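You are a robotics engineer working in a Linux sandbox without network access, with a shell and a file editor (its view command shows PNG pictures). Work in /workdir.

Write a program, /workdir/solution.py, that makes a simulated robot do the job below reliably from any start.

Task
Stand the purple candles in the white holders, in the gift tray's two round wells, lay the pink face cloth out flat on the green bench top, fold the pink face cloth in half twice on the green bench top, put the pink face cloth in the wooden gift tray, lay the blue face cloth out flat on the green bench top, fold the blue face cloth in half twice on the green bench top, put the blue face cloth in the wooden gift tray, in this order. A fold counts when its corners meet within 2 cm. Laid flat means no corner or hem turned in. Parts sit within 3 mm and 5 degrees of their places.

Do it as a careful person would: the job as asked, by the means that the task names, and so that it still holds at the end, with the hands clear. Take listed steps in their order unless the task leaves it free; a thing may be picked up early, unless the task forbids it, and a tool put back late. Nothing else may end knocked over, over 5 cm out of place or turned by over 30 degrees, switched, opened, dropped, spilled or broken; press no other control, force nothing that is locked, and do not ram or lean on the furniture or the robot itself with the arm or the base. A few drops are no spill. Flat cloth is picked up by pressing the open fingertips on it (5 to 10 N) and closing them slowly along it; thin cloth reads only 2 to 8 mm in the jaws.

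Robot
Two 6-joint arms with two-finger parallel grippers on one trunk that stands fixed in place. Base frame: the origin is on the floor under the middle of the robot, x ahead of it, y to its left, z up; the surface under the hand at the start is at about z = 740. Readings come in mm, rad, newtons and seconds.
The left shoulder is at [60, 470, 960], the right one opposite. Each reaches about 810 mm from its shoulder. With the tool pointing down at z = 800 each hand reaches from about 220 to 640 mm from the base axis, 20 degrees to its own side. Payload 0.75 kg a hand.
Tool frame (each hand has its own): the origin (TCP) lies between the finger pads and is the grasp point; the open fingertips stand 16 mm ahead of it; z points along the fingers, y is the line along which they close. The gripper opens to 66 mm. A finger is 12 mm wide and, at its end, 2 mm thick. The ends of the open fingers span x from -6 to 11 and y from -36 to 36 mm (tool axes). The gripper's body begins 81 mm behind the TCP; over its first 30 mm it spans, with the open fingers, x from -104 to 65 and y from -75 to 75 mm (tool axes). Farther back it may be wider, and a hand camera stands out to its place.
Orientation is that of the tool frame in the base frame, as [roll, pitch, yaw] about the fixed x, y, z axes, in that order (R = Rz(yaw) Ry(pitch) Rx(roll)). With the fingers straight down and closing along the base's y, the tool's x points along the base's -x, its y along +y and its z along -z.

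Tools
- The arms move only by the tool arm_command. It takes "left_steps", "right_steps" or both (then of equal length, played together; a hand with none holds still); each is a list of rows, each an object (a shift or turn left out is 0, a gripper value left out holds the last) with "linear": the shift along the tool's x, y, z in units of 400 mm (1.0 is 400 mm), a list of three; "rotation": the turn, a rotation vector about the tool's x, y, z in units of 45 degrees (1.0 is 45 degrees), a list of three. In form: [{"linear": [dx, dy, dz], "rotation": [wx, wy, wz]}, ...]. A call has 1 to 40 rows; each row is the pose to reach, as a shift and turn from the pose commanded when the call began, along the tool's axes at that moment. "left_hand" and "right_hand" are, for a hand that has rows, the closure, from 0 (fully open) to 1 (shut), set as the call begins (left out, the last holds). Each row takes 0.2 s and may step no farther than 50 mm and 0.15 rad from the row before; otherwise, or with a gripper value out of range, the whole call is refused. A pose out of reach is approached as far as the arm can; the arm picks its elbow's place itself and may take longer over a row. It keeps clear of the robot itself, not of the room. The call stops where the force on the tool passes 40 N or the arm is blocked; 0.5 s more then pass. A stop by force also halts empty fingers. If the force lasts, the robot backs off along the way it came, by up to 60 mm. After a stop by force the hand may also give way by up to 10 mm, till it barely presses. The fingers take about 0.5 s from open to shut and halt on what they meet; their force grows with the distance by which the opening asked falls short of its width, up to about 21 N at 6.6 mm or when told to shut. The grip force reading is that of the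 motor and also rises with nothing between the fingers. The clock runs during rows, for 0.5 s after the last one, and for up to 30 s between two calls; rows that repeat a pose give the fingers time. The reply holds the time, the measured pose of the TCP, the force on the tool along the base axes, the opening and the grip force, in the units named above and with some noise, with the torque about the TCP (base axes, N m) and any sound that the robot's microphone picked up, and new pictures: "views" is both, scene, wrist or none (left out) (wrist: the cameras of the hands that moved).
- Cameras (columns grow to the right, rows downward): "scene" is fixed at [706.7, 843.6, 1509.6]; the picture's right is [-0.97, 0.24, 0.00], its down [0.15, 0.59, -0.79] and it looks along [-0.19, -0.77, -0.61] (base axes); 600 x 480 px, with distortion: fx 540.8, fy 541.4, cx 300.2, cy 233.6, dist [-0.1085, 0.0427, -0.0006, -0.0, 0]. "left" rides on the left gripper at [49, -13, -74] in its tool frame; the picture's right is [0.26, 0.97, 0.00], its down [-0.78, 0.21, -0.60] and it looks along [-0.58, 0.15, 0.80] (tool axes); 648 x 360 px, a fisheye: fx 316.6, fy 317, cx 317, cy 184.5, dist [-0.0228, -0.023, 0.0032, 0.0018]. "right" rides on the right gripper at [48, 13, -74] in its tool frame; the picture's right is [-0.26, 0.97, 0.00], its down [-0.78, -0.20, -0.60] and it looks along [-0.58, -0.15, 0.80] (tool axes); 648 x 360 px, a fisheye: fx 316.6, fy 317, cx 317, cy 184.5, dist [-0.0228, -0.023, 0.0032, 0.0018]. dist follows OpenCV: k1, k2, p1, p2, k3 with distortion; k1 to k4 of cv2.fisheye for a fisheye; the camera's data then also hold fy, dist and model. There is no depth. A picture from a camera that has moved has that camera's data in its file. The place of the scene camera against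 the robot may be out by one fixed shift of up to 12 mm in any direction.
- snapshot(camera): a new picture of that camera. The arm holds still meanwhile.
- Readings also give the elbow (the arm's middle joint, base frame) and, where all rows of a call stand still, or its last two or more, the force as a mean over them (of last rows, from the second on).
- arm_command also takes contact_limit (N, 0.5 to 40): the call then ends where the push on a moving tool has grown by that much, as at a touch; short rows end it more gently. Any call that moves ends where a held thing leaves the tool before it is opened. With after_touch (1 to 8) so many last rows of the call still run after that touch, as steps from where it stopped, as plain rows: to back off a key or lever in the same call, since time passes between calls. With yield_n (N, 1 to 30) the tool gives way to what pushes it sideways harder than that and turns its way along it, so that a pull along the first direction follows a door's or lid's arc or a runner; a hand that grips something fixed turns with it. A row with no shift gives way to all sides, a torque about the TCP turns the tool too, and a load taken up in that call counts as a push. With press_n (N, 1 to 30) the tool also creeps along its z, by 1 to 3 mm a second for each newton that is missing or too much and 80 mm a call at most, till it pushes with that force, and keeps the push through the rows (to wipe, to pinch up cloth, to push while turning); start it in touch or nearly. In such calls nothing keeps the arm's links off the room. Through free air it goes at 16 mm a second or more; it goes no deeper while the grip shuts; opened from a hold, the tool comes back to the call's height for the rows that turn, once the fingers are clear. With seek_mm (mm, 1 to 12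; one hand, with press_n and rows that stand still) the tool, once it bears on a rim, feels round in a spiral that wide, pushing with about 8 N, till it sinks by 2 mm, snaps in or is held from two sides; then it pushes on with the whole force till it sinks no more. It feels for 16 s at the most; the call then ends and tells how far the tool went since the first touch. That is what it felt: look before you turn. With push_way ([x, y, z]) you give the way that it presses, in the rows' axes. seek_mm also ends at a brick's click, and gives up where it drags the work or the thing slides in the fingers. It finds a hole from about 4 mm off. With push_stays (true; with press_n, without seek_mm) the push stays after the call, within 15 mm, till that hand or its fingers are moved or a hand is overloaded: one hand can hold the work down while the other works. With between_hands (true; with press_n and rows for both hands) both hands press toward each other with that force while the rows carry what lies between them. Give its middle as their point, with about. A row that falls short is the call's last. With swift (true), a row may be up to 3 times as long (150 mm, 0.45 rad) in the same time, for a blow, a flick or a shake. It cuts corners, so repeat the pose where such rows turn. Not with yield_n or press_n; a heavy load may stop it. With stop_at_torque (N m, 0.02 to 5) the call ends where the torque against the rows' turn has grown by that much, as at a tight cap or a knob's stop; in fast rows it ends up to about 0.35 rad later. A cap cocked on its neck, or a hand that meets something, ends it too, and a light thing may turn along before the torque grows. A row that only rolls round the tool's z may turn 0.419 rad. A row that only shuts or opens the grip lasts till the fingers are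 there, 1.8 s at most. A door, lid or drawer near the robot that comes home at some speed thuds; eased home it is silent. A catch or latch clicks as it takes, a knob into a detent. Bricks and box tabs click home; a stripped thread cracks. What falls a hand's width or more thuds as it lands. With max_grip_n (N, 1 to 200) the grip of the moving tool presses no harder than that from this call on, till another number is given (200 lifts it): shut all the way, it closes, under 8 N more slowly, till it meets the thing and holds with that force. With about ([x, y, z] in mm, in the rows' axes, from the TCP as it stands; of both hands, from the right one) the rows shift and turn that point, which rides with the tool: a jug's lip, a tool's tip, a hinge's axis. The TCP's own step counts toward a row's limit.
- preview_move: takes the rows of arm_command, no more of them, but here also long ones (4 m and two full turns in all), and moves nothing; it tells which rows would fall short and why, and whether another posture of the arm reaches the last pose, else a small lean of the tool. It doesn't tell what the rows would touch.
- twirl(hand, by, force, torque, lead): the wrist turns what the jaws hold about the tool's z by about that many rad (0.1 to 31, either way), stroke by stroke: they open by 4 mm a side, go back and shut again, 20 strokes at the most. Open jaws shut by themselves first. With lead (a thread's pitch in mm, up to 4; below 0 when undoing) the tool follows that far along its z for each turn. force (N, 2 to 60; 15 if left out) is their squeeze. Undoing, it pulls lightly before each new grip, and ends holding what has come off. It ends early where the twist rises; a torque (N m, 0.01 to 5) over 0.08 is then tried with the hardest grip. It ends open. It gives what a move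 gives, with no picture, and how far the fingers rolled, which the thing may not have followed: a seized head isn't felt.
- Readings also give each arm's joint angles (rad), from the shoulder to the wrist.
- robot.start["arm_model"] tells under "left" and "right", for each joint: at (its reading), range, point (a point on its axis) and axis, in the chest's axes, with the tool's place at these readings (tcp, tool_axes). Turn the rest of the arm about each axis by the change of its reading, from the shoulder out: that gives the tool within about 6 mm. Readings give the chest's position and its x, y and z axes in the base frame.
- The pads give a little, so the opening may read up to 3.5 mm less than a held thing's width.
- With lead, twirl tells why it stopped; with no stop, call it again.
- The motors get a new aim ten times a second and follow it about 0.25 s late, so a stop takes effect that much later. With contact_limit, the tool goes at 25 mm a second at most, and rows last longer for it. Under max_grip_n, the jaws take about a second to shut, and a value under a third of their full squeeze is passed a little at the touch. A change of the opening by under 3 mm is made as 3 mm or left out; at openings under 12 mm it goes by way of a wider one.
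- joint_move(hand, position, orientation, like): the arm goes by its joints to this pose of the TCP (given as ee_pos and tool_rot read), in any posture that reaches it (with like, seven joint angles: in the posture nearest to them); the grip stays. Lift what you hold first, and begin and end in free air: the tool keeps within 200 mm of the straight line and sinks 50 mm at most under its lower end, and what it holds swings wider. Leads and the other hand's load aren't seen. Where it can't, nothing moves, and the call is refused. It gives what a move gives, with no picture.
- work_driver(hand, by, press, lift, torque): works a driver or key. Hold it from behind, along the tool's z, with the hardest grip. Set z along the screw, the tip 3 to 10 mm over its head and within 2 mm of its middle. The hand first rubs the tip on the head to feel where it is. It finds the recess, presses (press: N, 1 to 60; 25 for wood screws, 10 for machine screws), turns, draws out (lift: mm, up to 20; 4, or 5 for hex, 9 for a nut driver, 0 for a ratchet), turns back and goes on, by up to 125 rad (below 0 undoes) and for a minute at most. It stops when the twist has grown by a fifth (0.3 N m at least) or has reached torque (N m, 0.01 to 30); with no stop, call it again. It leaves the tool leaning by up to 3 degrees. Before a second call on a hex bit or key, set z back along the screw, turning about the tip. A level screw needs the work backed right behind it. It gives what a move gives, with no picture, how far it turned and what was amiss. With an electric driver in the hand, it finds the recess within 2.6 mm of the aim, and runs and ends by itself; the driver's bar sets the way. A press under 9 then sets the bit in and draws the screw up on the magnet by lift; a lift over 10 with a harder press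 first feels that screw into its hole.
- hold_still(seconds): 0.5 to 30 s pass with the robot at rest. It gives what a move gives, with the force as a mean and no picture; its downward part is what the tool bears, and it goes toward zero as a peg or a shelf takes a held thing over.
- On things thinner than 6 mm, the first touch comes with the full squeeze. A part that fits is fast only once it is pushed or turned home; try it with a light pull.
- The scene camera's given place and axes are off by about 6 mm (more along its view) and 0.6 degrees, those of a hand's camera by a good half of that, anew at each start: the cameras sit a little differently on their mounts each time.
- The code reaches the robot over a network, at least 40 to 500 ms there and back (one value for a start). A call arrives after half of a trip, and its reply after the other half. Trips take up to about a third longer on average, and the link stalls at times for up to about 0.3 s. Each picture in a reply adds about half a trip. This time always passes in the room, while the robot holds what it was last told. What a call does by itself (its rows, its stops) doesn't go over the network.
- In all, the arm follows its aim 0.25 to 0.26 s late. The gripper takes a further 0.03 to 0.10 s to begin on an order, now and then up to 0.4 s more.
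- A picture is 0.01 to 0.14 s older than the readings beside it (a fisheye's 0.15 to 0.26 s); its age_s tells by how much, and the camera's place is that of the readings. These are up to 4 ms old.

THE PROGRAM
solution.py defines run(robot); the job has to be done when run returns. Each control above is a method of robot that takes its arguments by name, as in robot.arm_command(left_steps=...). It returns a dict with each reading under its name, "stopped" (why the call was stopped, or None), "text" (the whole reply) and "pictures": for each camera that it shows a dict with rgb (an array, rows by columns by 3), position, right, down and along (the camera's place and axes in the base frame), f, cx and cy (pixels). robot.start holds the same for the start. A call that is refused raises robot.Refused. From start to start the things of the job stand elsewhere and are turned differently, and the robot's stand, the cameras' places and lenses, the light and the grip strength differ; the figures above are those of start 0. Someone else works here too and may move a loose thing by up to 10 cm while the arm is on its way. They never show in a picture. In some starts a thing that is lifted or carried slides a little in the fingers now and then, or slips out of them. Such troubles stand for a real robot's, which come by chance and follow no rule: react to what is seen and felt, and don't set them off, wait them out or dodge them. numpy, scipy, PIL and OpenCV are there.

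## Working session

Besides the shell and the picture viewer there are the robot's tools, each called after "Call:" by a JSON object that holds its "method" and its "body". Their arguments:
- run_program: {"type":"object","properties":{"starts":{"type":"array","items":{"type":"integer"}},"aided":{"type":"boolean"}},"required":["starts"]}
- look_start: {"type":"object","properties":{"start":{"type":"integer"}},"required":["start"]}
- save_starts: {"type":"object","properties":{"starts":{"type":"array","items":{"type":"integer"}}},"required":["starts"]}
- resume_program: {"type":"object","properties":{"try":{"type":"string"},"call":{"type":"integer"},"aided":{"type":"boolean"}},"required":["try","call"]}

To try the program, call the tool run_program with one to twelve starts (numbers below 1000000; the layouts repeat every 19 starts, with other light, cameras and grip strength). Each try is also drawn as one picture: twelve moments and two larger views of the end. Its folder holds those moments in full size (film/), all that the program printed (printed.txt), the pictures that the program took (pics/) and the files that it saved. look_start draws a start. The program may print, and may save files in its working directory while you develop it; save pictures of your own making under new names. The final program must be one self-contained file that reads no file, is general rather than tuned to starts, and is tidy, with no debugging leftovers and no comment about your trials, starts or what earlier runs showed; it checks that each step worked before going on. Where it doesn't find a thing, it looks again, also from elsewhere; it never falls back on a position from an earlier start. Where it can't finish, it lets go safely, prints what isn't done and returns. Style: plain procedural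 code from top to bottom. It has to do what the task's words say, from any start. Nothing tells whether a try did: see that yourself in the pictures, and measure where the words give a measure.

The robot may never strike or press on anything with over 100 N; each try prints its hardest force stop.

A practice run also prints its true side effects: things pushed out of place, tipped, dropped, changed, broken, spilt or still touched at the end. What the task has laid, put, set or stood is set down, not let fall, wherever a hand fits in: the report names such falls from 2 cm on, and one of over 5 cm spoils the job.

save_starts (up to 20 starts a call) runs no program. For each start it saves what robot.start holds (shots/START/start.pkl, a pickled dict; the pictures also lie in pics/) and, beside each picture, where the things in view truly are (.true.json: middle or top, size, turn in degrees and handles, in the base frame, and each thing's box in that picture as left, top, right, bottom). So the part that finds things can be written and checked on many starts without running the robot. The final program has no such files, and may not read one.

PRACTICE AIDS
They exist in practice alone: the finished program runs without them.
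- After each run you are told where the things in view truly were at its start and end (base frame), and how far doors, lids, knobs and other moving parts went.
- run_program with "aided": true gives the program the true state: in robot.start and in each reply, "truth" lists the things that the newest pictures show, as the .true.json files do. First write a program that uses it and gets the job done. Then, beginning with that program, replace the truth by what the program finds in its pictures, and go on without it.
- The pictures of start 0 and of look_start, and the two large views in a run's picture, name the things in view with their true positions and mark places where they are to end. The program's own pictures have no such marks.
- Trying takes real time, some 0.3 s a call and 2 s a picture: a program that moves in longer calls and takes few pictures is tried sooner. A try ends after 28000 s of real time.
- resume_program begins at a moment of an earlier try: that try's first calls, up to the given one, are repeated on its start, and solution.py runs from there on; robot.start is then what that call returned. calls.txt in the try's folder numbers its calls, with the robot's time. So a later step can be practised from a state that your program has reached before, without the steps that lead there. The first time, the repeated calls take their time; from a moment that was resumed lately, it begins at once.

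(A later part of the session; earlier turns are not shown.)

```bash
cd /workdir; cat src/p3_parts.py src/p6_job.py
```

```text
# ---------------------------------------------------------------- getting to know the bench

def pictures_of_bench():
    """The scene camera's picture and then, for as long as more are asked for, the hands' pictures from high up."""
    yield picture('scene', park(views='scene'))
    for hand, swing in itertools.product(HANDS, (-0.7, 0.0)):
        outward = heading(SIDE[hand] * swing)
        pose = reaching(hand, at_height(rig[hand]['shoulder'][:2] + 360.0 * outward, 280.0), bearing(outward))
        pic = picture(hand, go(hand, pose, grip=OPEN, rest=2, views='wrist'))
        park([hand])
        yield pic
    yield picture('scene')


def look_at_tray(hand, poses):
    """The hand's lines of sight to the tray from the first of the poses at which its picture shows the tray well."""
    spread = np.array([0.06, 0.06, 0.08, 12.0, 12.0, 5.0])
    for pose in poses:
        reply = go(hand, raised(hand, 130.0), pose, grip=OPEN, rest=2, views='wrist')
        calibrate_mount(hand, picture(hand, reply))
        motion, count = align_tray(picture(hand, reply), rig[hand]['pose'][:3], spread)
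        dbg('look_at_tray', hand, count, np.degrees(motion[:3]), motion[3:], rig[hand]['mount'])
        if count >= 80:
            nudge_hand(hand, motion)
            return sightlines(hand, reply)
    raise GiveUp('the %s camera does not find the tray' % hand)


def far_viewpoint(height):
    """A pose from which the left hand, which doesn't reach the tray, looks across to it."""
    outward = heading(arm_bearing('left', world['tray']))
    poses = (pose_at('left', at_height(world['tray'][:2] - back * outward, height), bearing(outward), 0.45 * outward)
             for back in range(260, 900, 20))
    return next(pose for pose in poses if in_reach('left', pose))


def over_tray(along, height):
    return pose_at('right', from_tray([along, 0.0, height]), world['tray'][2])


def survey():
    """Find the bench and the tray, and bring both hands and the scene camera into one frame."""
    balance_colours()
    if not any(find_bench(pic) for pic in pictures_of_bench() if pic['camera'] == 'scene'):
        raise GiveUp('the green bench top is not in view')
    if not any(find_tray(pic) for pic in pictures_of_bench()):
        raise GiveUp('the gift tray is not in view')
    world['eye'] = np.add(rig['robot'].start['pictures']['scene']['position'], rig['scene_shift'])
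    views = [look_at_tray('left', [far_viewpoint(height) for height in (190.0, 225.0, 260.0)])]
    park(['left'])
    views.append(look_at_tray('right', [over_tray(-200.0, 160.0), over_tray(-190.0, 195.0), over_tray(-180.0, 230.0)]))
    reply = go('right', over_tray(WELLS[0, 0], 75.0), speed=120.0, rest=2, views='wrist')
    if sight_on_tray('right', reply, []):
        views.append(sightlines('right', reply))
    calibrate_arms(views)


# ---------------------------------------------------------------- holders and candles

def look_for_parts(wanted):
    """The places of the loose parts of a kind; also notes what a hand or a carried part must clear on the bench."""
    forget_nudges()
    for pic in pictures_of_bench():
        if pic['camera'] == 'scene':
            find_tray(pic)
            points, cloth = grid(*world['bench'], 10.0), np.maximum(colour(pic, 'pink'), colour(pic, 'blue'))
            heaps = np.minimum(plan_view(pic, cloth, points, 5.0), plan_view(pic, cloth, points, 25.0)) > 0.5
            world.update(heaps=points[heaps & on_bench(points, 25.0)], parts=[])
        world['parts'] += [(kind, place) for kind in PARTS for place in find_parts(pic, kind, *world['bench'])]
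        dbg('parts', pic['camera'], [(k, p) for k, p in world['parts']])
        places = [place for kind, place in world['parts'] if kind == wanted]
        if places:
            return places
    raise GiveUp('a %s is nowhere to be seen' % wanted)


def obstacles(apart_from):
    """Rows of x, y, radius and height for what stands on the bench, but for the part at the given place."""
    rows = [[*place, PARTS[kind]['radius'], PARTS[kind]['height'] + 7.0]
            for kind, place in world['parts'] if length(place - apart_from) > 30.0]
    rows += [[*place, 7.0, 50.0] for place in world['heaps']]
    rows += [[*place[:2], 2.0, TRAY_HEIGHT] for place in from_tray(at_height(
        grid(-TRAY_HALF, TRAY_HALF + 1.0, 20.0).reshape(-1, 2), 0.0))]
    rows += [[*from_tray(np.r_[well, 0.0])[:2], WELL_RADIUS, 56.0 if filled == 'holder' else 80.0]
             for well, filled in zip(WELLS, world['filled']) if filled]
    return np.array(rows)


def best_grasp(hand, place, others):
    """The yaw and the forward lean that reach a place with the most room for the fingers, and their cost."""
    best = (np.inf, 0.0, 0.0)
    for swing in np.arange(-1.6, 1.61, 0.2):
        yaw = arm_bearing(hand, place) + swing
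        fingers = place + np.outer([-42.0, 42.0], heading(yaw + np.pi / 2))
        room = (length(fingers[:, None] - others[:, :2]) - others[:, 2]).min()
        for lean in np.arange(0.0, 0.95 if abs(swing) < 0.9 else 0.01, 0.05):
            if all(in_reach(hand, pose_at(hand, at_height(place, h), yaw, lean * heading(yaw))) for h in (25.0, 110.0)):
                cost = 0.05 * abs(swing) + (0.5 + lean if lean else 0.0) + max(0.0, 25.0 - room) / 25.0
                best = min(best, (cost, yaw, lean))
                break
    return best


def holds(hand, kind):
    return abs(rig[hand]['width'] + 0.5 - 2 * PARTS[kind]['radius']) < 3.5


def see_held_part(hand, kind, pic, axis_spread):
    """Measure where the part sits in the fingers (tool frame)."""
    arm = rig[hand]
    spread = np.array([axis_spread, axis_spread, 1e-3, 3.0, 3.0, 3.0])
    top, axis = arm['pose'][:3] + arm['axes'] @ arm['top'], arm['axes'] @ arm['axis']
    fits = [fit_part(pic, kind, top, axis, spread)]
    if fits[0][2] < 40:
        slid = [fit_part(pic, kind, top - slide * axis, axis, spread) for slide in (-7.0, 7.0, 14.0, 21.0)]
        fits += [fit for fit in slid if fit[2] > max(33, fits[0][2] + 5)]
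    top, axis, count = max(fits, key=lambda fit: fit[2])
    if count > 28:
        arm['top'], arm['axis'] = arm['axes'].T @ (top - arm['pose'][:3]), arm['axes'].T @ axis
    dbg('held', kind, count, len(fits), arm['top'], np.degrees(arm['axis'][:2]), 'top', top, np.degrees(axis[:2]))


def pick_part(hand, kind, place, yaw, lean):
    """Close in on a part by the hand's camera, grip it near its top and lift it; False if it isn't held."""
    arm, part = rig[hand], PARTS[kind]

    def over(height):
        return pose_at(hand, at_height(place, ground_at(place) + height), yaw, lean * heading(yaw))

    go(hand, raised(hand, 115.0), over(115.0), grip=OPEN)
    for search in (45.0, 20.0, 20.0):
        pic = picture(hand, go(hand, over(92.0), speed=120.0, rest=2, views='wrist'))
        seen = find_parts(pic, kind, place - search, place + search, 1.0)
        if not seen:
            return False
        top = at_height(seen[0], ground_at(seen[0]) + part['height'])
        top = fit_part(pic, kind, top, UP, np.array([0.01, 0.01, 1e-3, 4.0, 4.0, 3.0]))[0]
        dbg('pick', hand, kind, 'expected', place, 'seen', seen[0], top)
        place = top[:2]
        if not in_reach(hand, shifted(over(part['height']), np.r_[-12.0 * heading(arm_bearing(hand, place)), 0.0])):
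            return False
        if length(place - tip_of(arm['pose'])[:2]) < 10.0:
            break
    height = top[2] - TABLE - ground_at(place)
    go(hand, over(height + 14.0), speed=100.0)
    go(hand, over(height - part['grip']), speed=80.0)
    if length(tip_of(arm['pose']) - top + UP * part['grip']) > 2.5:
        go(hand, over(height - part['grip']))
    stay([hand], 3, grip=0.0)
    if not holds(hand, kind):
        stay([hand], 2, grip=OPEN)
        return False
    arm['top'] = arm['axes'].T @ (top - arm['pose'][:3]) * [1, 0, 1]
    arm['axis'] = unit(arm['axes'].T @ UP * [1, 0, 1])
    reply = go(hand, shifted(arm['pose'], UP * 22.0), speed=120.0, rest=1, views='wrist')
    if holds(hand, kind):
        see_held_part(hand, kind, picture(hand, reply), 0.02)
    return holds(hand, kind)


def pose_for_foot(hand, kind, foot, yaw):
    """The pose that has the held part upright with the middle of its foot at a point."""
    arm = rig[hand]
    pose = pose_at(hand, foot, yaw)
    axis = tool_axes(pose) @ arm['axis']
    pose[4:] = unit(axis[:2]) * np.arccos(min(1.0, axis[2]))
    pose[:3] = foot - tool_axes(pose) @ (arm['top'] - PARTS[kind]['height'] * arm['axis'])
    return pose


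def foot_of(hand, kind):
    arm = rig[hand]
    return arm['pose'][:3] + arm['axes'] @ (arm['top'] - PARTS[kind]['height'] * arm['axis'])


def carry_part(hand, kind, goal, yaw):
    """Carry the held part over what lies in its way to a point."""
    start = foot_of(hand, kind)
    others = obstacles(start[:2])
    gaps = length(np.linspace(start[:2], goal[:2], 30)[:, None] - others[:, :2]).min(axis=0) - others[:, 2]
    height = max(others[gaps < 55.0, 3].max(initial=0.0) + 16.0, 25.0, goal[2] - TABLE)
    go(hand, pose_for_foot(hand, kind, at_height(start[:2], height), rig[hand]['pose'][3]), speed=120.0)
    if holds(hand, kind):
        go(hand, pose_for_foot(hand, kind, at_height(goal[:2], height), yaw), speed=160.0)
    return holds(hand, kind)


def let_go_of_part(hand):
    stay([hand], 2, grip=OPEN)
    return go(hand, shifted(rig[hand]['pose'], UP * 55.0), speed=150.0, rest=2, views='wrist')


def set_part_down(hand, kind, place):
    yaw = arm_bearing(hand, place)
    if carry_part(hand, kind, at_height(place, 25.0), yaw):
        go(hand, pose_for_foot(hand, kind, at_height(place, 10.0), yaw), speed=100.0)
        go(hand, pose_for_foot(hand, kind, at_height(place, -9.0), yaw), speed=20.0, contact_limit=7.0)
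        let_go_of_part(hand)


def free_place(hand, origin, lean):
    """The roomiest place nearby that this hand reaches at its lean, and the right hand upright."""
    others, best = obstacles(origin), (-np.inf, origin)
    for place in grid(*world['bench'], 15.0).reshape(-1, 2):
        yaw = arm_bearing(hand, place)
        if (on_bench(place, 55.0) and in_reach('right', pose_at('right', at_height(place, 160.0), 0.0))
                and in_reach(hand, pose_at(hand, at_height(place, 130.0), yaw, lean * heading(yaw)))):
            room = (length(place - others[:, :2]) - others[:, 2]).min()
            best = max(best, (min(room, 75.0) - 0.02 * length(place - origin), place), key=lambda entry: entry[0])
    return best[1]


def covered_by(pic, cylinders):
    """The pixels covered by upright cylinders, each given by its foot, radius and height."""
    mask = np.zeros(pic['dark'].shape, np.uint8)
    for foot, radius, height in cylinders:
        rings = np.concatenate([circle_edges(foot + UP * z, radius, 24)[:, 0] for z in (0.0, height)])
        cv2.fillConvexPoly(mask, cv2.convexHull(project(pic, rings).astype(np.int32)), 1)
    return mask > 0


def filled_wells(kinds=PARTS):
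    return [(from_tray(np.r_[well, BLOCK_HEIGHT]), WELL_RADIUS, 30.0 if filled == 'holder' else 50.0)
            for well, filled in zip(WELLS, world['filled']) if filled in kinds]


def sight_on_tray(hand, reply, cylinders):
    """Correct the hand's pose by the tray in its picture; False if the tray isn't where it was."""
    pic, spread = picture(hand, reply), np.array([0.01, 0.01, 0.015, 5.0, 5.0, 2.5])
    motion, count = align_tray(pic, rig[hand]['pose'][:3], spread, covered_by(pic, cylinders + filled_wells()))
    dbg('quiet sight', count, np.degrees(motion[:3]), motion[3:])
    found = count >= 44 and length(motion[3:]) < 14.0
    if found:
        nudge_hand(hand, motion)
    return found


def sight_on_mouth(hand, kind, reply, mouth):
    """Measure the held part and the rim that it has to pass in one picture; None if the rim doesn't show."""
    see_held_part(hand, kind, picture(hand, reply), 0.015)
    held = [(foot_of(hand, kind), PARTS[kind]['radius'], PARTS[kind]['height'])]
    sight_on_tray(hand, reply, held)
    pic, held = picture(hand, reply), [(foot_of(hand, kind), PARTS[kind]['radius'] - 0.5, PARTS[kind]['height'])]
    radii = [WELL_RADIUS] if kind == 'holder' else [HOLDER_BORE, PARTS['holder']['radius'] - 0.2]
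    edges = np.concatenate([circle_edges(mouth, radius, 140 // len(radii)) for radius in radii])
    spread, hidden = np.array([1e-3, 1e-3, 1e-3, 3.0, 3.0, 1e-3]), covered_by(pic, held)
    fits = [fit_edges(dict(pic, dark=hidden), edges, mouth, spread, (6, 3, 2), np.r_[0.0, 0.0, 0.0, start, 0.0])
            for start in itertools.product((0.0, -3.0, 3.0), repeat=2)]
    motion, count = max(fits, key=lambda fit: fit[1])
    dbg('mouth', [f[1] for f in fits], motion[3:], 'foot', foot_of(hand, kind) - mouth - motion[3:])
    return mouth + motion[3:] if count >= 14 else None


def seat_part(hand, kind, well):
    """Lower the held part into a well, or into the holder in it, till it is just over the floor there."""
    part = PARTS[kind]
    depth = min(part['rim'] - part['floor'], part['height'] - part['grip'] - 2.0)
    mouth, yaw = from_tray(np.r_[well, part['rim']]), world['tray'][2]

    def lower_to(gap, **options):
        return go(hand, pose_for_foot(hand, kind, mouth + UP * gap, yaw), **options)

    if not carry_part(hand, kind, mouth + UP * 22.0, yaw):
        return False
    for _ in range(4):
        sighted = False
        for gap in (16.0, 9.0):
            reply = lower_to(gap, speed=80.0, rest=2, views='wrist')
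            if not holds(hand, kind):
                return False
            seen = sight_on_mouth(hand, kind, reply, mouth)
            if seen is not None:
                mouth, sighted = seen, True
        if not sighted:
            return False
        for _ in range(4):
            lower_to(3.5)
            dbg('foot', foot_of(hand, kind) - mouth)
            if length((foot_of(hand, kind) - mouth)[:2]) < 1.1:
                break
        reply = lower_to(-7.0, speed=25.0, rest=1, contact_limit=6.0, views='wrist')
        see_held_part(hand, kind, picture(hand, reply), 0.04)
        dbg('in', foot_of(hand, kind) - mouth)
        if foot_of(hand, kind)[2] < mouth[2] - 3.5:
            lower_to(2.0 - depth, speed=50.0)
            dbg('down', foot_of(hand, kind) - mouth)
            if foot_of(hand, kind)[2] < mouth[2] + 9.0 - depth:
                return True
        go(hand, shifted(rig[hand]['pose'], UP * (mouth[2] + 22.0 - foot_of(hand, kind)[2])), speed=120.0)
    return False


def shows_seated(hand, kind, well, reply):
    """Whether the hand's picture shows the part upright at its full depth."""
    foot = from_tray(np.r_[well, PARTS[kind]['floor']])
    radius, height = PARTS[kind]['radius'], PARTS[kind]['height']
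    sight_on_tray(hand, reply, [(foot + UP * 19.0, WELL_RADIUS, height - 19.0)])
    pic, top = picture(hand, reply), foot + UP * height
    if kind == 'candle':
        rim = PARTS[kind]['rim'] - PARTS[kind]['floor']
        expected = covered_by(pic, [(foot + UP * rim, radius, height - rim)]) & ~pic['dark']
        seen = (colour(pic, 'purple') > 0) & covered_by(pic, [(foot + UP * rim, 1.6 * radius, height - 15.0)])
        dbg('seated', kind, (expected & seen).sum() / max(1, (expected | seen).sum()))
        return (expected & seen).sum() > 0.55 * (expected | seen).sum()
    motion, count = fit_edges(pic, part_edges(kind, top, UP, pic['position'])[:-32], top,
                              np.array([0.05, 0.05, 1e-3, 3.0, 3.0, 3.0]), (10, 6, 3, 2))
    dbg('seated', kind, count, np.degrees(motion[:3]), motion[3:])
    return count > 29 and length(motion[3:5]) < 7.0 and abs(motion[5]) < 6.0


def leave_seated(hand, kind, well):
    """Let go of the part and, unless it shows in its place, right it by a crosswise grip; False if it is gone."""
    grip = from_tray(np.r_[well, PARTS[kind]['floor'] + PARTS[kind]['height'] - 14.0])
    for swing in (np.pi / 2, 0.0):
        if shows_seated(hand, kind, well, let_go_of_part(hand)) or shows_seated(
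                hand, kind, well, go(hand, shifted(rig[hand]['pose'], [-15.0, 0.0, 35.0]), rest=2, views='wrist')):
            return True
        dbg('STRAIGHTEN', kind)
        pose = pose_at(hand, grip, world['tray'][2] + swing)
        go(hand, shifted(pose, UP * 45.0))
        go(hand, pose, speed=25.0, contact_limit=9.0)
        stay([hand], 3, grip=0.0)
        there = holds(hand, kind)
    let_go_of_part(hand)
    return there


def slid_in(hand, kind, well):
    """Whether a part that has left the fingers early shows in its place all the same."""
    part = PARTS[kind]
    tip = from_tray(np.r_[well, part['floor'] + part['height'] - part['grip']]) + [-15.0, 0.0, 90.0]
    reply = go(hand, raised(hand, 130.0), pose_at(hand, tip, world['tray'][2]), grip=OPEN, rest=2, views='wrist')
    return shows_seated(hand, kind, well, reply)


def choose_grasp(kind):
    """The hand, the place, the yaw and the lean for the next part; one that stands astray in the tray comes first."""
    options = []
    for place, hand in itertools.product(look_for_parts(kind), HANDS):
        cost, yaw, lean = best_grasp(hand, place, obstacles(place))
        cost += 0.5 * (hand == 'left') + 1e-4 * length(place - world['tray'][:2]) - 10.0 * (ground_at(place) > 0.0)
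        options.append((cost, hand, place, yaw, lean))
    return min(options, key=lambda option: option[0])[1:]


def stand_part(kind, index):
    """Bring a holder into a well, or a candle into the holder there; a far one is first set down nearer."""
    for _ in range(12):
        hand, place, yaw, lean = choose_grasp(kind)
        direct = hand == 'right' and lean == 0.0
        lean = 0.0 if direct else max(lean, 0.25)
        stop = free_place(hand, place, lean)
        dbg('stand', kind, index, hand, place, yaw, lean)
        if not pick_part(hand, kind, place, yaw, lean):
            continue
        seated = direct and seat_part(hand, kind, WELLS[index])
        if not seated and holds(hand, kind):
            set_part_down(hand, kind, stop)
        elif direct and (leave_seated if seated else slid_in)(hand, kind, WELLS[index]):
            world['filled'][index] = kind
            return
    raise GiveUp('a %s could not be stood in its place' % kind)


def stand_candles():
    far_first = np.argsort([from_tray(np.r_[well, 0.0])[1] for well in WELLS])
    for kind in ('holder', 'candle'):
        for index in far_first:
            stand_part(kind, index)
    forget_nudges()




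# ---------------------------------------------------------------- the job

def has_shape(shape, folds):
    """Whether an outline is that of a cloth that lies flat (0 folds) or is folded once or twice."""
    sides, tolerance, misfit = SHAPES[folds]
    return np.abs(shape['sides'] - sides).max() < tolerance and shape['misfit'] < misfit + 1.5 * world['leeway']


def ready_to_fold(shape):
    """Whether a cloth lies flat and square to the robot, with both far corners in reach."""
    return has_shape(shape, 0) and shape['axes'][0, 0] > 0.96 and pinch_poses(far_corners(shape)) is not None


def find_cloth(name):
    """A picture that shows the cloth, and its outline there."""
    for pic in pictures_of_bench():
        outline = cloth_outline(pic, name)
        if outline is not None:
            return pic, outline
    raise GiveUp('the %s face cloth is nowhere to be seen' % name)


def shape_in_tray(name, pic):
    """The rectangle of a cloth that has its middle in the tray, else None."""
    outline = cloth_outline(pic, name, 18.0)
    if outline is None or beyond_tray(outline.mean(axis=0)) > 0.0:
        return None
    return {**rectangle(outline, heading(world['tray'][2])), 'beyond': beyond_tray(outline).max()}


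def lies_packed(name, shape):
    """Whether a cloth lies within the tray's walls, still neatly folded."""
    dbg('in tray', shape['sides'], 'misfit %.0f beyond %.0f' % (shape['misfit'], shape['beyond']), to_tray(at_height(shape['middle'], 0.0))[:2] - [SPOTS[name], 0.0])
    if not (has_shape(shape, 3) and shape['beyond'] < 5.0 + 2.0 * world['leeway']):
        return False
    points = look_down_on(name, {'right': corner_of(shape, -1, -1, 20.0)}, 4, TRAY_FLOOR)['right']
    tell(name, 'look3')
    return corners_meet(points, 'in the tray')


def pack_cloth(name, waiting):
    """Lay a cloth out flat, fold it twice and put it in the tray; what doesn't come out well is done over."""
    folds, fumbles, doubts, widest, stale, shoves = 0, 0, [], 0.0, 0, 0
    for moves in range(MOVES):
        world['leeway'] = np.interp(moves, [30, 85], [0.0, 4.0])
        doubts += free_hands()
        pic, outline = find_cloth(name)
        tell(name, 'folds %d' % folds)
        if waiting and folds == 0 and shoves < 4 and make_room(waiting, pic, doubts):
            shoves += 1
            continue
        shape = shape_in_tray(name, pic)
        if shape is not None:
            if folds == 3 and lies_packed(name, shape):
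                return
            folds, doubts = 0, take_out(shape)
            continue
        shape = rectangle(outline)
        dbg('SHAPE', folds, shape['sides'], 'misfit %.0f area %.2f' % (shape['misfit'], area(outline) / CLOTH ** 2), shape['middle'], has_shape(shape, folds))
        if folds == 3 or fumbles == 3 or not has_shape(shape, folds):
            folds = 0
        if folds == 0 and (fumbles == 3 or not ready_to_fold(shape)):
            fumbles, stale, widest = 0, 0 if area(outline) > 1.03 * widest else stale + 1, max(widest, area(outline))
            if spread_out(name, outline, stale < 2, doubts) == 1:
                stale, widest = 0, 0.0
            continue
        if folds == 0: dbg('VARIANTS', {'slack': 25})
        if folds == 2: dbg('SCOOPV', {'s3': 'D', 'grip3': 200, 'down': 0.9, 'up': 0.65})
        done = (fold_once, fold_again, put_in_tray)[folds](name, shape)
        folds, fumbles = (folds + 1, 0) if done else (folds, fumbles + 1)
        doubts, widest, stale = [], 0.0, 0
    raise GiveUp('the %s face cloth does not come out neatly' % name)


def look_over_tray():
    """With the hands clear, make sure that the candles and both cloths are in the tray."""
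    pic = picture('scene', park(views='scene'))
    find_tray(pic)
    for well in WELLS:
        place = from_tray(np.r_[well, 0.0])[:2]
        points = grid(place - 36.0, place + 37.0, 2.0)
        scores = part_scores(pic, 'candle', points, 2.0, PARTS['candle']['floor'] + 40.0, 22.0)
        dbg('candle score', scores[14:23, 14:23].max())
        if scores[14:23, 14:23].max() < 0.4:
            raise GiveUp('a candle does not show in its well')
    for name in SPOTS:
        if shape_in_tray(name, pic) is None:
            raise GiveUp('the %s face cloth does not show in the tray' % name)


def let_go_safely():
    """Set down what the hands hold and take them out of the way."""
    for hand in HANDS:
        if any(holds(hand, kind) for kind in PARTS):
            pose = rig[hand]['pose']
            go(hand, shifted(pose, UP * (TABLE + 10.0 - tip_of(pose)[2])), speed=25.0, contact_limit=7.0)
            let_go_of_part(hand)
    free_hands()
    park()


def run(robot):
    to_do = ['standing the candles in their holders in the wells',
             'flattening, folding and packing the pink face cloth',
             'flattening, folding and packing the blue face cloth',
             'the last look at the packed tray']
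    set_up(robot)
    try:
        survey()
        stand_candles()
        dbg('CANDLES DONE')
        print('Done: %s.' % to_do.pop(0))
        pack_cloth('pink', 'blue')
        dbg('PACKED pink')
        print('Done: %s.' % to_do.pop(0))
        pack_cloth('blue', None)
        dbg('PACKED blue')
        print('Done: %s.' % to_do.pop(0))
        look_over_tray()
        tell('pink', 'final'); tell('blue', 'final')
        print('The gift tray is packed.')
    except (GiveUp, robot.Refused) as problem:
        dbg('GAVE UP', problem)
        print('Stopped: %s. Not done: %s.' % (problem, '; '.join(to_do)))
        let_go_safely()
```

```bash
cd /workdir; python3 - <<'E'
import json
L=[json.loads(l) for l in open('runs/042_start2/log.jsonl')]
for i in range(100,112):
    e=L[i]
    print(i,{k:v for k,v in e.items() if k not in('rig','world','truth','args')and not isinstance(v,(dict,))} if True else '')
E
sed -n 100,112p runs/042_start2/calls.txt; cat dev/x6.py; cat dev/t108.py; cat dev/t84.py; grep -n "def free_hands" -A25 src/p5_cloth.py
```

```text
100 {'stopped': None, 'clock': 203.1, 'left_ee_pos': [121.9, 283.6, 1004.8], 'left_tool_rot': [3.11, -0.002, 1.86], 'left_wrist_force': [1.1, -0.5, 0.1], 'left_torque': [-0.07, -0.05, -0.03], 'left_width': 66.0, 'left_grip_force': 0.0, 'left_joint angles': [1.283, -0.529, 0.0, 2.248, -0.031, 1.424, 0.007], 'left_elbow': [32.0, 566.0, 1248.8], 'right_ee_pos': [416.7, -224.7, 879.4], 'right_tool_rot': [3.119, -0.04, -1.74], 'right_wrist_force': [-9.4, -5.9, -0.7], 'right_torque': [0.07, -0.32, 0.06], 'right_width': 66.0, 'right_grip_force': 0.1, 'right_joint angles': [0.609, 0.405, 0.0, 1.627, -0.014, 1.155, -0.787], 'right_elbow': [201.9, -371.0, 1212.1], "right joints allow a turn about the tool's z of": [3.84, -2.269],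 'chest position': [-0.1, 0.2, 960.0], 'chest axes': [[1.0, 0.0, 0.0], [0.0, 1.0, 0.0], [0.0, 0.0, 1.0]], 'call': 'arm_command', 'real': 275.8907661437988}
101 {'stopped': None, 'clock': 204.6, 'left_ee_pos': [121.9, 283.6, 1004.9], 'left_tool_rot': [3.11, -0.002, 1.86], 'left_wrist_force': [1.3, -0.7, -0.1], 'left_torque': [-0.03, -0.01, 0.01], 'left_width': 66.0, 'left_grip_force': 0.1, 'left_joint angles': [1.283, -0.529, 0.0, 2.248, -0.031, 1.424, 0.007], 'left_elbow': [32.0, 566.0, 1248.8], 'right_ee_pos': [410.1, -222.4, 853.0], 'right_tool_rot': [3.121, -0.045, -1.731], 'right_wrist_force': [1.0, 1.1, 4.4], 'right_torque': [-0.14, 0.31, -0.04], 'right_width': 66.0, 'right_grip_force': 0.0, 'right_joint angles': [0.623, 0.436, 0.0, 1.674, -0.019, 1.079, -0.777], 'right_elbow': [206.9, -364.0, 1206.9], "right joints allow a turn about the tool's z of": [3.84, -2.269], 'chest position': [-0.1, 0.2, 960.0], 'chest axes': [[1.0, 0.0, 0.0], [0.0, 1.0, 0.0], [0.0, 0.0, 1.0]], 'call': 'arm_command', 'real': 278.97733902931213}
102 {'stopped': None, 'clock': 206.1, 'left_ee_pos': [121.9, 283.6, 1004.9], 'left_tool_rot': [3.11, -0.002, 1.86], 'left_wrist_force': [0.3, -0.8, -0.4], 'left_torque': [-0.06, -0.02, -0.05], 'left_width': 66.0, 'left_grip_force': 0.0, 'left_joint angles': [1.283, -0.529, 0.0, 2.248, -0.031, 1.424, 0.007], 'left_elbow': [32.0, 566.0, 1248.8], 'right_ee_pos': [412.3, -220.7, 832.9], 'right_tool_rot': [3.119, -0.047, -1.731], 'right_wrist_force': [0.1, -0.1, 4.4], 'right_torque': [-0.13, 0.33, -0.05], 'right_width': 66.0, 'right_grip_force': 0.0, 'right_joint angles': [0.625, 0.48, 0.0, 1.677, -0.021, 1.033, -0.775], 'right_elbow': [215.1, -358.0, 1199.0], "right joints allow a turn about the tool's z of": [3.84, -2.269], 'chest position': [-0.1, 0.2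, 960.0], 'chest axes': [[1.0, 0.0, 0.0], [0.0, 1.0, 0.0], [0.0, 0.0, 1.0]], 'call': 'arm_command', 'real': 280.7944793701172}
103 {'stopped': None, 'clock': 207.4, 'left_ee_pos': [121.9, 283.6, 1004.9], 'left_tool_rot': [3.11, -0.002, 1.86], 'left_wrist_force': [0.8, 0.2, 0.2], 'left_torque': [-0.04, -0.01, 0.02], 'left_width': 66.0, 'left_grip_force': 0.1, 'left_joint angles': [1.283, -0.529, 0.0, 2.248, -0.031, 1.424, 0.007], 'left_elbow': [32.0, 566.0, 1248.8], 'right_ee_pos': [413.2, -218.0, 797.5], 'right_tool_rot': [3.123, -0.046, -1.735], 'right_wrist_force': [2.4, 1.0, 3.0], 'right_torque': [-0.14, 0.33, -0.06], 'right_width': 66.0, 'right_grip_force': 0.1, 'right_joint angles': [0.628, 0.553, 0.0, 1.689, -0.023, 0.946, -0.766], 'right_elbow': [229.1, -347.9, 1183.8], "right joints allow a turn about the tool's z of": [3.84, -2.269], 'chest position': [-0.1, 0.2, 960.0], 'chest axes': [[1.0, 0.0, 0.0], [0.0, 1.0, 0.0], [0.0, 0.0, 1.0]], 'call': 'arm_command', 'real': 282.2507293224335}
104 {'stopped': None, 'clock': 208.9, 'left_ee_pos': [121.9, 283.6, 1004.9], 'left_tool_rot': [3.11, -0.002, 1.86], 'left_wrist_force': [0.6, -0.8, -0.1], 'left_mean force': [0.74, -0.72, -0.41], 'left_torque': [-0.06, 0.02, -0.01], 'left_width': 66.0, 'left_grip_force': 0.1, 'left_joint angles': [1.283, -0.529, 0.0, 2.25, -0.031, 1.424, 0.007], 'left_elbow': [32.0, 566.0, 1248.8], 'right_ee_pos': [413.1, -218.0, 797.0], 'right_tool_rot': [3.124, -0.047, -1.735], 'right_wrist_force': [-1.3, -0.3, 6.0], 'right_mean force': [0.42, -0.08, 4.66], 'right_torque': [-0.02, 0.21, -0.05], 'right_width': 37.4, 'right_grip_force': 29.3, 'right_joint angles': [0.628, 0.555, 0.0, 1.691, -0.026, 0.944, -0.763], 'right_elbow': [229.0, -347.2, 1184.1], "right joints allow a turn about the tool's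 z of": [3.84, -2.269], 'chest position': [-0.1, 0.2, 960.0], 'chest axes': [[1.0, 0.0, 0.0001], [0.0, 1.0, 0.0], [-0.0001, 0.0, 1.0]], 'call': 'arm_command', 'real': 284.285676240921}
105 {'stopped': 'stopped in row 2 (right hand): the held thing left the tool; the commanded pose is now the measured one', 'clock': 210.9, 'left_ee_pos': [121.9, 283.6, 1004.9], 'left_tool_rot': [3.11, -0.002, 1.86], 'left_wrist_force': [0.5, -0.9, -0.1], 'left_torque': [-0.04, -0.01, -0.03], 'left_width': 66.0, 'left_grip_force': 0.0, 'left_joint angles': [1.283, -0.529, 0.0, 2.25, -0.031, 1.424, 0.007], 'left_elbow': [32.0, 566.0, 1248.8], 'right_ee_pos': [413.6, -216.0, 822.9], 'right_tool_rot': [3.137, -0.035, -1.731], 'right_wrist_force': [0.6, -0.5, 0.1], 'right_torque': [-0.13, 0.05, 0.03], 'right_width': 0.8, 'right_grip_force': 28.6, 'right_joint angles': [0.632, 0.497, 0.0, 1.686, -0.026, 0.986, -0.763], 'right_elbow': [218.0, -353.9, 1195.1], "right joints allow a turn about the tool's z of": [3.84, -2.269], 'chest position': [-0.1, 0.2, 960.0], 'chest axes': [[1.0, 0.0, 0.0], [0.0, 1.0, 0.0], [0.0, 0.0, 1.0]], 'stopped in row 2 (right hand)': 'the held thing left the tool; the commanded pose is now the measured one', 'call': 'arm_command', 'real': 288.15376138687134}
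106 {'stopped': None, 'clock': 214.0, 'left_ee_pos': [121.8, 283.6, 1004.9], 'left_tool_rot': [3.11, -0.002, 1.86], 'left_wrist_force': [0.9, -0.4, -0.6], 'left_torque': [-0.01, -0.03, 0.0], 'left_width': 66.0, 'left_grip_force': 0.0, 'left_joint angles': [1.283, -0.529, 0.0, 2.25, -0.031, 1.424, 0.007], 'left_elbow': [32.0, 566.0, 1248.8], 'right_ee_pos': [128.2, -286.8, 1004.6], 'right_tool_rot': [-3.117, -0.035, -1.899], 'right_wrist_force': [2.3, 6.9, 1.8], 'right_torque': [0.31, -0.03, -0.04], 'right_width': 0.8, 'right_grip_force': 28.7, 'right_joint angles': [1.239, -0.508, 0.0, 2.236, -0.026, 1.449, 0.0], 'right_elbow': [28.9, -558.8, 1251.0], "right joints allow a turn about the tool's z of": [2.967, -2.967], 'chest position': [-0.1, 0.2, 960.0], 'chest axes': [[1.0, 0.0, 0.0], [0.0, 1.0, 0.0], [0.0, 0.0, 1.0]], 'call': 'arm_command', 'real': 293.3275611400604}
107 {'stopped': None, 'clock': 218.3, 'left_ee_pos': [323.7, 148.3, 872.6], 'left_tool_rot': [3.126, 0.22, 2.192], 'left_wrist_force': [-6.2, 7.6, 0.7], 'left_torque': [0.24, 0.07, -0.04], 'left_width': 66.0, 'left_grip_force': 0.1, 'left_joint angles': [0.885, 0.229, 0.0, 1.95, -0.003, 0.744, -0.061], 'left_elbow': [140.1, 372.0, 1239.1], 'right_ee_pos': [127.7, -287.8, 1004.1], 'right_tool_rot': [-3.116, -0.038, -1.899], 'right_wrist_force': [3.7, 5.6, -0.9], 'right_torque': [0.32, -0.01, 0.01], 'right_width': 0.8, 'right_grip_force': 28.8, 'right_joint angles': [1.243, -0.508, 0.0, 2.238, -0.026, 1.452, 0.002], 'right_elbow': [30.0, -559.1, 1250.9], "left joints allow a turn about the tool's z of": [2.967, -3.142], 'chest position': [-0.1, 0.2, 960.0], 'chest axes': [[1.0, 0.0, 0.0], [0.0, 1.0, 0.0], [0.0, 0.0, 1.0]], 'call': 'arm_command', 'real': 300.3607428073883}
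108 {'stopped': None, 'clock': 219.8, 'left_ee_pos': [320.1, 148.9, 845.7], 'left_tool_rot': [3.122, 0.232, 2.194], 'left_wrist_force': [1.2, -1.6, 4.1], 'left_torque': [0.13, 0.21, 0.04], 'left_width': 66.0, 'left_grip_force': 0.0, 'left_joint angles': [0.894, 0.271, 0.0, 2.0, -0.012, 0.641, -0.044], 'left_elbow': [146.1, 363.2, 1232.9], 'right_ee_pos': [127.6, -288.0, 1004.1], 'right_tool_rot': [-3.116, -0.038, -1.899], 'right_wrist_force': [2.2, 4.7, -0.2], 'right_torque': [0.24, -0.06, 0.01], 'right_width': 0.8, 'right_grip_force': 29.0, 'right_joint angles': [1.243, -0.51, 0.0, 2.239, -0.026, 1.452, 0.002], 'right_elbow': [30.0, -559.1, 1250.9], "left joints allow a turn about the tool's z of": [2.967, -2.967], 'chest position': [-0.1, 0.2, 960.0], 'chest axes': [[1.0, 0.0, 0.0], [0.0, 1.0, 0.0], [0.0, 0.0, 1.0]], 'call': 'arm_command', 'real': 303.5320999622345}
109 {'stopped': None, 'clock': 221.3, 'left_ee_pos': [317.5, 143.3, 824.2], 'left_tool_rot': [3.119, 0.227, 2.189], 'left_wrist_force': [0.3, 0.7, 3.6], 'left_torque': [0.12, 0.23, 0.05], 'left_width': 66.0, 'left_grip_force': 0.0, 'left_joint angles': [0.909, 0.328, 0.0, 2.0, -0.024, 0.586, -0.023], 'left_elbow': [154.1, 348.8, 1225.1], 'right_ee_pos': [127.5, -288.1, 1004.0], 'right_tool_rot': [-3.116, -0.04, -1.899], 'right_wrist_force': [1.2, 4.6, -0.8], 'right_torque': [0.22, -0.02, 0.01], 'right_width': 0.8, 'right_grip_force': 28.9, 'right_joint angles': [1.243, -0.51, 0.0, 2.239, -0.026, 1.452, 0.002], 'right_elbow': [30.0, -559.1, 1250.9], "left joints allow a turn about the tool's z of": [2.967, -2.967], 'chest position': [-0.1, 0.2, 960.0], 'chest axes': [[1.0, 0.0, 0.0], [0.0, 1.0, 0.0], [0.0, 0.0, 1.0]], 'call': 'arm_command', 'real': 305.5608994960785}
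110 {'stopped': None, 'clock': 222.8, 'left_ee_pos': [318.0, 140.8, 792.2], 'left_tool_rot': [3.117, 0.232, 2.19], 'left_wrist_force': [2.8, -2.1, 4.9], 'left_torque': [0.13, 0.22, 0.07], 'left_width': 66.0, 'left_grip_force': 0.1, 'left_joint angles': [0.913, 0.408, 0.0, 2.011, -0.033, 0.49, -0.009], 'left_elbow': [166.1, 331.9, 1212.1], 'right_ee_pos': [127.5, -288.3, 1003.9], 'right_tool_rot': [-3.116, -0.04, -1.899], 'right_wrist_force': [2.4, 4.6, -0.4], 'right_torque': [0.21, 0.0, 0.02], 'right_width': 0.8, 'right_grip_force': 29.4, 'right_joint angles': [1.243, -0.51, 0.0, 2.239, -0.026, 1.452, 0.002], 'right_elbow': [30.0, -559.1, 1250.9], "left joints allow a turn about the tool's z of": [2.967, -2.967], 'chest position': [-0.1, 0.2, 960.0], 'chest axes': [[1.0, 0.0, 0.0], [0.0, 1.0, 0.0], [0.0, 0.0, 1.0]], 'call': 'arm_command', 'real': 307.30762481689453}
111 {'stopped': None, 'clock': 223.9, 'left_ee_pos': [315.3, 143.9, 789.0], 'left_tool_rot': [3.115, 0.232, 2.191], 'left_wrist_force': [1.9, -4.0, 2.6], 'left_torque': [0.29, 0.1, -0.08], 'left_width': 66.0, 'left_grip_force': 0.0, 'left_joint angles': [0.915, 0.408, 0.0, 2.028, -0.037, 0.473, -0.003], 'left_elbow': [166.1, 331.9, 1212.1], 'right_ee_pos': [127.2, -288.4, 1003.9], 'right_tool_rot': [-3.116, -0.04, -1.899], 'right_wrist_force': [2.0, 2.9, -0.6], 'right_torque': [0.19, 0.0, 0.06], 'right_width': 0.8, 'right_grip_force': 28.8, 'right_joint angles': [1.243, -0.51, 0.0, 2.239, -0.026, 1.452, 0.002], 'right_elbow': [30.0, -559.1, 1250.9], "left joints allow a turn about the tool's z of": [2.967, -2.967], 'chest position': [-0.1, 0.2, 960.0], 'chest axes': [[1.0, 0.0, 0.0], [0.0, 1.0, 0.0], [0.0, 0.0, 1.0]], 'call': 'arm_command', 'real': 308.7233476638794}
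100 203.1 s arm_command
101 204.6 s arm_command
102 206.1 s arm_command
103 207.4 s arm_command
104 208.9 s arm_command
105 210.9 s arm_command
106 214.0 s arm_command
107 218.3 s arm_command
108 219.8 s arm_command
109 221.3 s arm_command
110 222.8 s arm_command
111 223.9 s arm_command
112 225.5 s arm_command


_seat = seat_part
_plan = {}


def seat_part(hand, kind, well):
    index = int(well[1] > 0)
    case = _plan.pop((kind, index), None)
    if case is None:
        return _seat(hand, kind, well)
    yaw, part = world['tray'][2], PARTS[kind]
    local = {'block': [well[0] + 8.0, well[1] + (15.0 if index else 24.0), 24.0], 'floor': [-85.0, well[1] * 0.8, 5.0],
             'in': [*well, part['rim']], 'rim': [well[0] + 5.0, well[1] + 6.0, part['rim']]}[case]
    goal = from_tray(local)
    dbg('SLIP', kind, index, case)
    if not carry_part(hand, kind, goal + UP * 22.0, yaw):
        return False
    if case == 'in':
        reply = go(hand, pose_for_foot(hand, kind, goal + UP * 12.0, yaw), speed=80.0, rest=2, views='wrist')
        seen = sight_on_mouth(hand, kind, reply, goal)
        goal = goal if seen is None else seen
    go(hand, pose_for_foot(hand, kind, goal + UP * 7.0, yaw), speed=80.0, rest=2)
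    stay([hand], 3, grip=OPEN)
    return False


def run(robot):
    set_up(robot)
    k = int(np.asarray(robot.start['pictures']['scene']['rgb']).sum()) % 12
    _plan[('holder', k % 2)] = ['block', 'block', 'in', 'floor', 'rim', 'in'][k % 6]
    _plan[('candle', k // 2 % 2)] = ['floor', 'in', 'rim'][k % 3]
    print(_plan)
    try:
        survey()
        stand_candles()
        print('candles done')
    except GiveUp as problem:
        print('gave up', problem)
from t84 import *
r='/workdir/runs/042_start5'; L=load(r); pic=picture('scene',state(r,L,3)); print(rig['cast'])
a=pic['rgb'][:,:,::-1].copy(); m=np.dstack([colour(pic,'blue'),colour(pic,'green'),colour(pic,'wood')])*255
world['tray']=np.array([494,-290,0.]); P=from_tray(np.c_[grid((-190,-80),(190,80),10.).reshape(-1,2),np.full(38*16,10.)]); px=project(pic,P)[None]
for k in ('hue','chroma'): print(k,np.percentile(sample(pic[k],px),[2,10,25,50,75,90,98]))
print(np.percentile(sample(pic['rgb'],px)[0],[10,50,90],axis=0))
tile([a,m.astype(np.uint8)],2)
from off import *
import sys
def arr(v):
    if isinstance(v, dict): return {k: (x if k == 'model' else arr(x)) for k, x in v.items()}
    if isinstance(v, list):
        try: return np.array(v, float) if v and v[0] is not None and not isinstance(v[0], str) else v
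        except Exception: return v
    return v
def state(run,L,n):
    e=L[n]; rig.clear(); world.clear(); rig.update(arr(e['rig'])); world.update(arr(e['world']))
    rig['cast']={k:np.array(v,np.float32) for k,v in rig['cast'].items()}
    return reply_of(run,L,n)
if __name__=='__main__':
    ims=[]
    for tag in sys.argv[1:]:
        r,n=tag.split(':'); run='/workdir/runs/'+r; L=load(run); n=int(n)
        pic=picture('scene',state(run,L,n)); k=4
        im=draw(pic,tray_edges(pic)[:,0],(0,0,255),k=k); before=world['tray'].copy()
        VERBOSE[0]=True; find_tray(pic); print(before,world['tray'])
        im=draw(pic,tray_edges(pic)[:,0],(255,0,0),im,k=k)
        c=project(pic,from_tray([0,0,15.]))*k; x,y=int(max(0,c[0]-390)),int(max(0,c[1]-220)); ims.append(im[y:y+440,x:x+780])
    tile(ims,2)
214:def free_hands():
215-    """After a move that went wrong: lay down what still hangs from a hand, and open both."""
216-    high = [hand for hand in HANDS if holding([hand]) and tip_of(rig[hand]['pose'])[2] > TABLE + 45.0]
217-    shut = [hand for hand in HANDS if rig[hand]['width'] < 22.0 and hand not in high[:1]]
218-    if shut:
219-        let_go_of_cloth(shut)
220-    if not high:
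221-        return []
222-    park([hand for hand in HANDS if hand != high[0]])
223-    return drag_out(high[0])
224-
225-
226-def hem_holds(outline, corners):
227-    """Pairs of holds along a stretch of the outline that begins at a corner, each with its merit."""
228-    pairs = []
229-    for first, second in itertools.permutations(corners, 2):
230-        line = second['place'] - first['place']
231-        facing = min(first['sides'][0][0] @ unit(line), -second['sides'][1][0] @ unit(line))
232-        if 0.75 * CLOTH < length(line) < CLOTH + 18.0 and facing > 0.8:
233-            pairs.append((1.5 * first['merit'] * second['merit'] * facing, first, other_side(second)))
234-    for corner, way in itertools.product(corners, (1, -1)):
235-        run = straight_run(outline, corner['index'], way)
236-        span = min(length(run[-1] - corner['place']) - 18.0, CLOTH - 20.0)
237-        if span > 135.0:
238-            index = np.abs(length(run - corner['place']) - span).argmin()
239-            point = edge_hold(run[index], side_of(run[index - 20] - run[index], -way))
```

```bash
cd /workdir; ls runs/042_start2/pics | sed -n '1,200p' | grep png | tr '\n' ' '; echo; cat dev/pt.py; tail -30 runs/042_start2/dbg.txt; ls runs/042_start2/film
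```

```text
000_left.png 000_right.png 000_scene.png 002_scene.png 003_scene.png 004_left.png 007_right.png 008_right.png 010_scene.png 012_right.png 017_right.png 022_right.png 023_right.png 029_right.png 032_right.png 033_right.png 036_right.png 039_right.png 041_scene.png 043_left.png 048_left.png 056_left.png 057_scene.png 059_right.png 066_right.png 072_right.png 073_scene.png 075_right.png 080_right.png 084_right.png 085_right.png 087_right.png 091_right.png 092_scene.png 094_left.png 099_left.png 106_left.png 107_scene.png 109_right.png 114_right.png 120_right.png 121_scene.png 123_right.png 127_right.png 129_scene.png 131_left.png 137_left.png 143_left.png 144_scene.png 146_right.png 150_right.png 153_right.png 154_scene.png 156_right.png 160_right.png 164_right.png 165_right.png 170_right.png 173_right.png 175_scene.png 176_left.png 178_left.png 180_right.png 183_right.png 185_scene.png 
"""tile pictures of a tidy run: pt.py RUN name name ..."""
import sys, cv2, numpy as np
run='/workdir/runs/'+sys.argv[1]; ims=[]
for n in sys.argv[2:]:
    im=cv2.imread(f'{run}/pics/{n}.png'); 
    if im.shape[0]>400: im=im[40:400]
    cv2.putText(im,n,(5,20),0,0.6,(0,255,255),2); ims.append(np.pad(im,((0,0),(0,648-im.shape[1]),(0,0))))
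while len(ims)%2: ims.append(ims[0]*0)
cv2.imwrite('/workdir/view/a.png',np.vstack([np.hstack(ims[k:k+2]) for k in range(0,len(ims),2)]))
[129 260s] quiet candle [320.   16.1] 0.84797776
[129 260s] parts scene [('candle', array([320. ,  16.1]))]
[129 260s] stand candle 0 right [320.   16.1] 1.08 0.00
[131 266s] quiet candle [318.   13.1] 0.9636099
[131 266s] pick right candle expected [320.   16.1] seen [318.   13.1] [318.7  15.2 796.6]
[135 271s] held candle 47 1 [ 3.8  0.9 -7.2] [-1.7  0.4] top [316.   15.8 816.6] [1.1 1.8]
[138 277s] held candle 52 1 [ 5.2  0.4 -6.9] [-1.4  0.3] top [ 329.9 -234.   870.8] [-0.2  0.1]
[138 277s] quiet sight 54 [0.2 0.1 0.4] [ 1.1 -1.8  0.3]
[138 277s] mouth [23, 15, 30, 12, 11, 14, 17, 9, 8] [-0.6  0.9  0. ] foot [-1.7 -1.5 15.5]
[139 279s] held candle 48 1 [ 5.1  0.1 -6.8] [-1.5  0.4] top [ 332.1 -230.   865.8] [ 0.  -0.1]
[139 279s] quiet sight 54 [ 0.1 -0.3 -0.2] [-0.8  1.2 -0.5]
[139 279s] mouth [34, 29, 14, 20, 18, 12, 30, 11, 14] [ 1.3 -0.8  0. ] foot [ 0.5  0.5 11.3]
[140 281s] foot [-0.2 -1.7  2.7]
[141 282s] foot [1.  0.6 3.8]
[142 283s] foot [-1.4  0.7  2.9]
[143 284s] foot [2.5 0.3 5.9]
[144 286s] held candle 47 1 [ 4.9  0.2 -6.6] [-1.5  0.3] top [ 330.3 -232.8  843.3] [0.4 0.1]
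[144 286s] in [ -2.3  -1.1 -11.7]
[145 288s] down [ -0.1   0.3 -35. ]
[147 291s] quiet sight 81 [0.2 0.1 0.5] [ 0.1 -1.4  1.6]
[147 291s] seated candle 0.84
[148 294s] tray [122, 121] [ 496.9 -191.2   -0. ]
[148 294s] parts scene []
[150 300s] quiet holder [398.  496.1] 0.5153991
[150 300s] parts left [('holder', array([398. , 496.1]))]
[152 308s] parts left [('holder', array([398. , 496.1]))]
[154 313s] parts right [('holder', array([398. , 496.1]))]
[156 321s] parts right [('holder', array([398. , 496.1]))]
[157 321s] tray [123, 120] [ 496.9 -191.2   -0. ]
[157 321s] parts scene []
00_0s.png
01_19s.png
02_41s.png
03_64s.png
04_85s.png
05_111s.png
06_134s.png
07_166s.png
08_199s.png
09_239s.png
10_291s.png
11_322s.png
```

```bash
cd /workdir; python3 dev/pt.py 042_start2 120_right 121_scene 123_right 127_right 129_scene 131_left; grep -n "^\[\(9[5-9]\|1[0-2][0-9]\) " runs/042_start2/dbg.txt | cut -c1-200; cat runs/042_start2/printed.txt | tail -12
```

```text
104:[98 195s] quiet sight 87 [0.4 0.2 0.4] [ 3.3 -2.1  0.2]
105:[98 195s] seated candle 0.00
106:[99 199s] tray [124, 121] [ 496.9 -191.3   -0. ]
107:[99 199s] quiet candle [320.  148.1] 0.853918
108:[99 199s] quiet candle [ 410.  -225.9] 0.73995554
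109:[99 199s] parts scene [('candle', array([320. , 148.1])), ('candle', array([ 410. , -225.9]))]
110:[99 199s] stand candle 0 right [ 410.  -225.9] 1.41 0.00
111:[101 205s] quiet candle [ 411.  -222.9] 0.92021626
112:[101 205s] pick right candle expected [ 410.  -225.9] seen [ 411.  -222.9] [ 411.1 -221.3  801.8]
113:[105 211s] STOPPED stopped in row 2 (right hand): the held thing left the tool; the commanded pose is now the measured one
114:[106 214s] tray [123, 122] [ 496.9 -191.3   -0. ]
115:[106 214s] quiet candle [320.  148.1] 0.8539909
116:[106 214s] parts scene [('candle', array([320. , 148.1]))]
117:[106 214s] stand candle 0 left [320.  148.1] -0.89 0.25
118:[108 220s] quiet candle [318.  144.1] 0.87602276
119:[108 220s] pick left candle expected [320.  148.1] seen [318.  144.1] [318.7 141.4 797.3]
120:[113 227s] held candle 39 1 [-4.1  0.7 -7.6] [-14.1  -0.3] top [318.7 142.6 821.4] [-0.3 -0.2]
121:[117 233s] STOPPED stopped in row 5 (left hand): the force on the tool changed by as much as was asked; the commanded pose now li
122:[120 239s] tray [123, 121] [ 496.9 -191.3   -0. ]
123:[120 239s] quiet candle [316.   20.1] 0.8576194
124:[120 239s] parts scene [('candle', array([316. ,  20.1]))]
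125:[120 239s] stand candle 0 right [316.   20.1] 1.09 0.00
126:[122 245s] quiet candle [315.   18.1] 0.9580356
127:[122 245s] pick right candle expected [316.   20.1] seen [315.   18.1] [315.7  19.9 796.6]
128:[126 251s] held candle 44 1 [ 3.6  0.9 -9.8] [-1.3 -0.3] top [315.   19.5 817.2] [1.4 1.3]
129:[127 253s] STOPPED stopped in row 3 (right hand): the held thing left the tool; the commanded pose is now the measured one
130:[128 256s] quiet sight 87 [0.4 0.2 0.4] [ 3.4 -1.7  0.3]
131:[128 256s] seated candle 0.00
132:[129 260s] tray [121, 124] [ 496.9 -191.3   -0. ]
133:[129 260s] quiet candle [320.   16.1] 0.84797776
134:[129 260s] parts scene [('candle', array([320. ,  16.1]))]
135:[129 260s] stand candle 0 right [320.   16.1] 1.08 0.00
{('holder', 1): 'floor', ('candle', 0): 'floor'}
gave up a candle is nowhere to be seen
real 460 s
```

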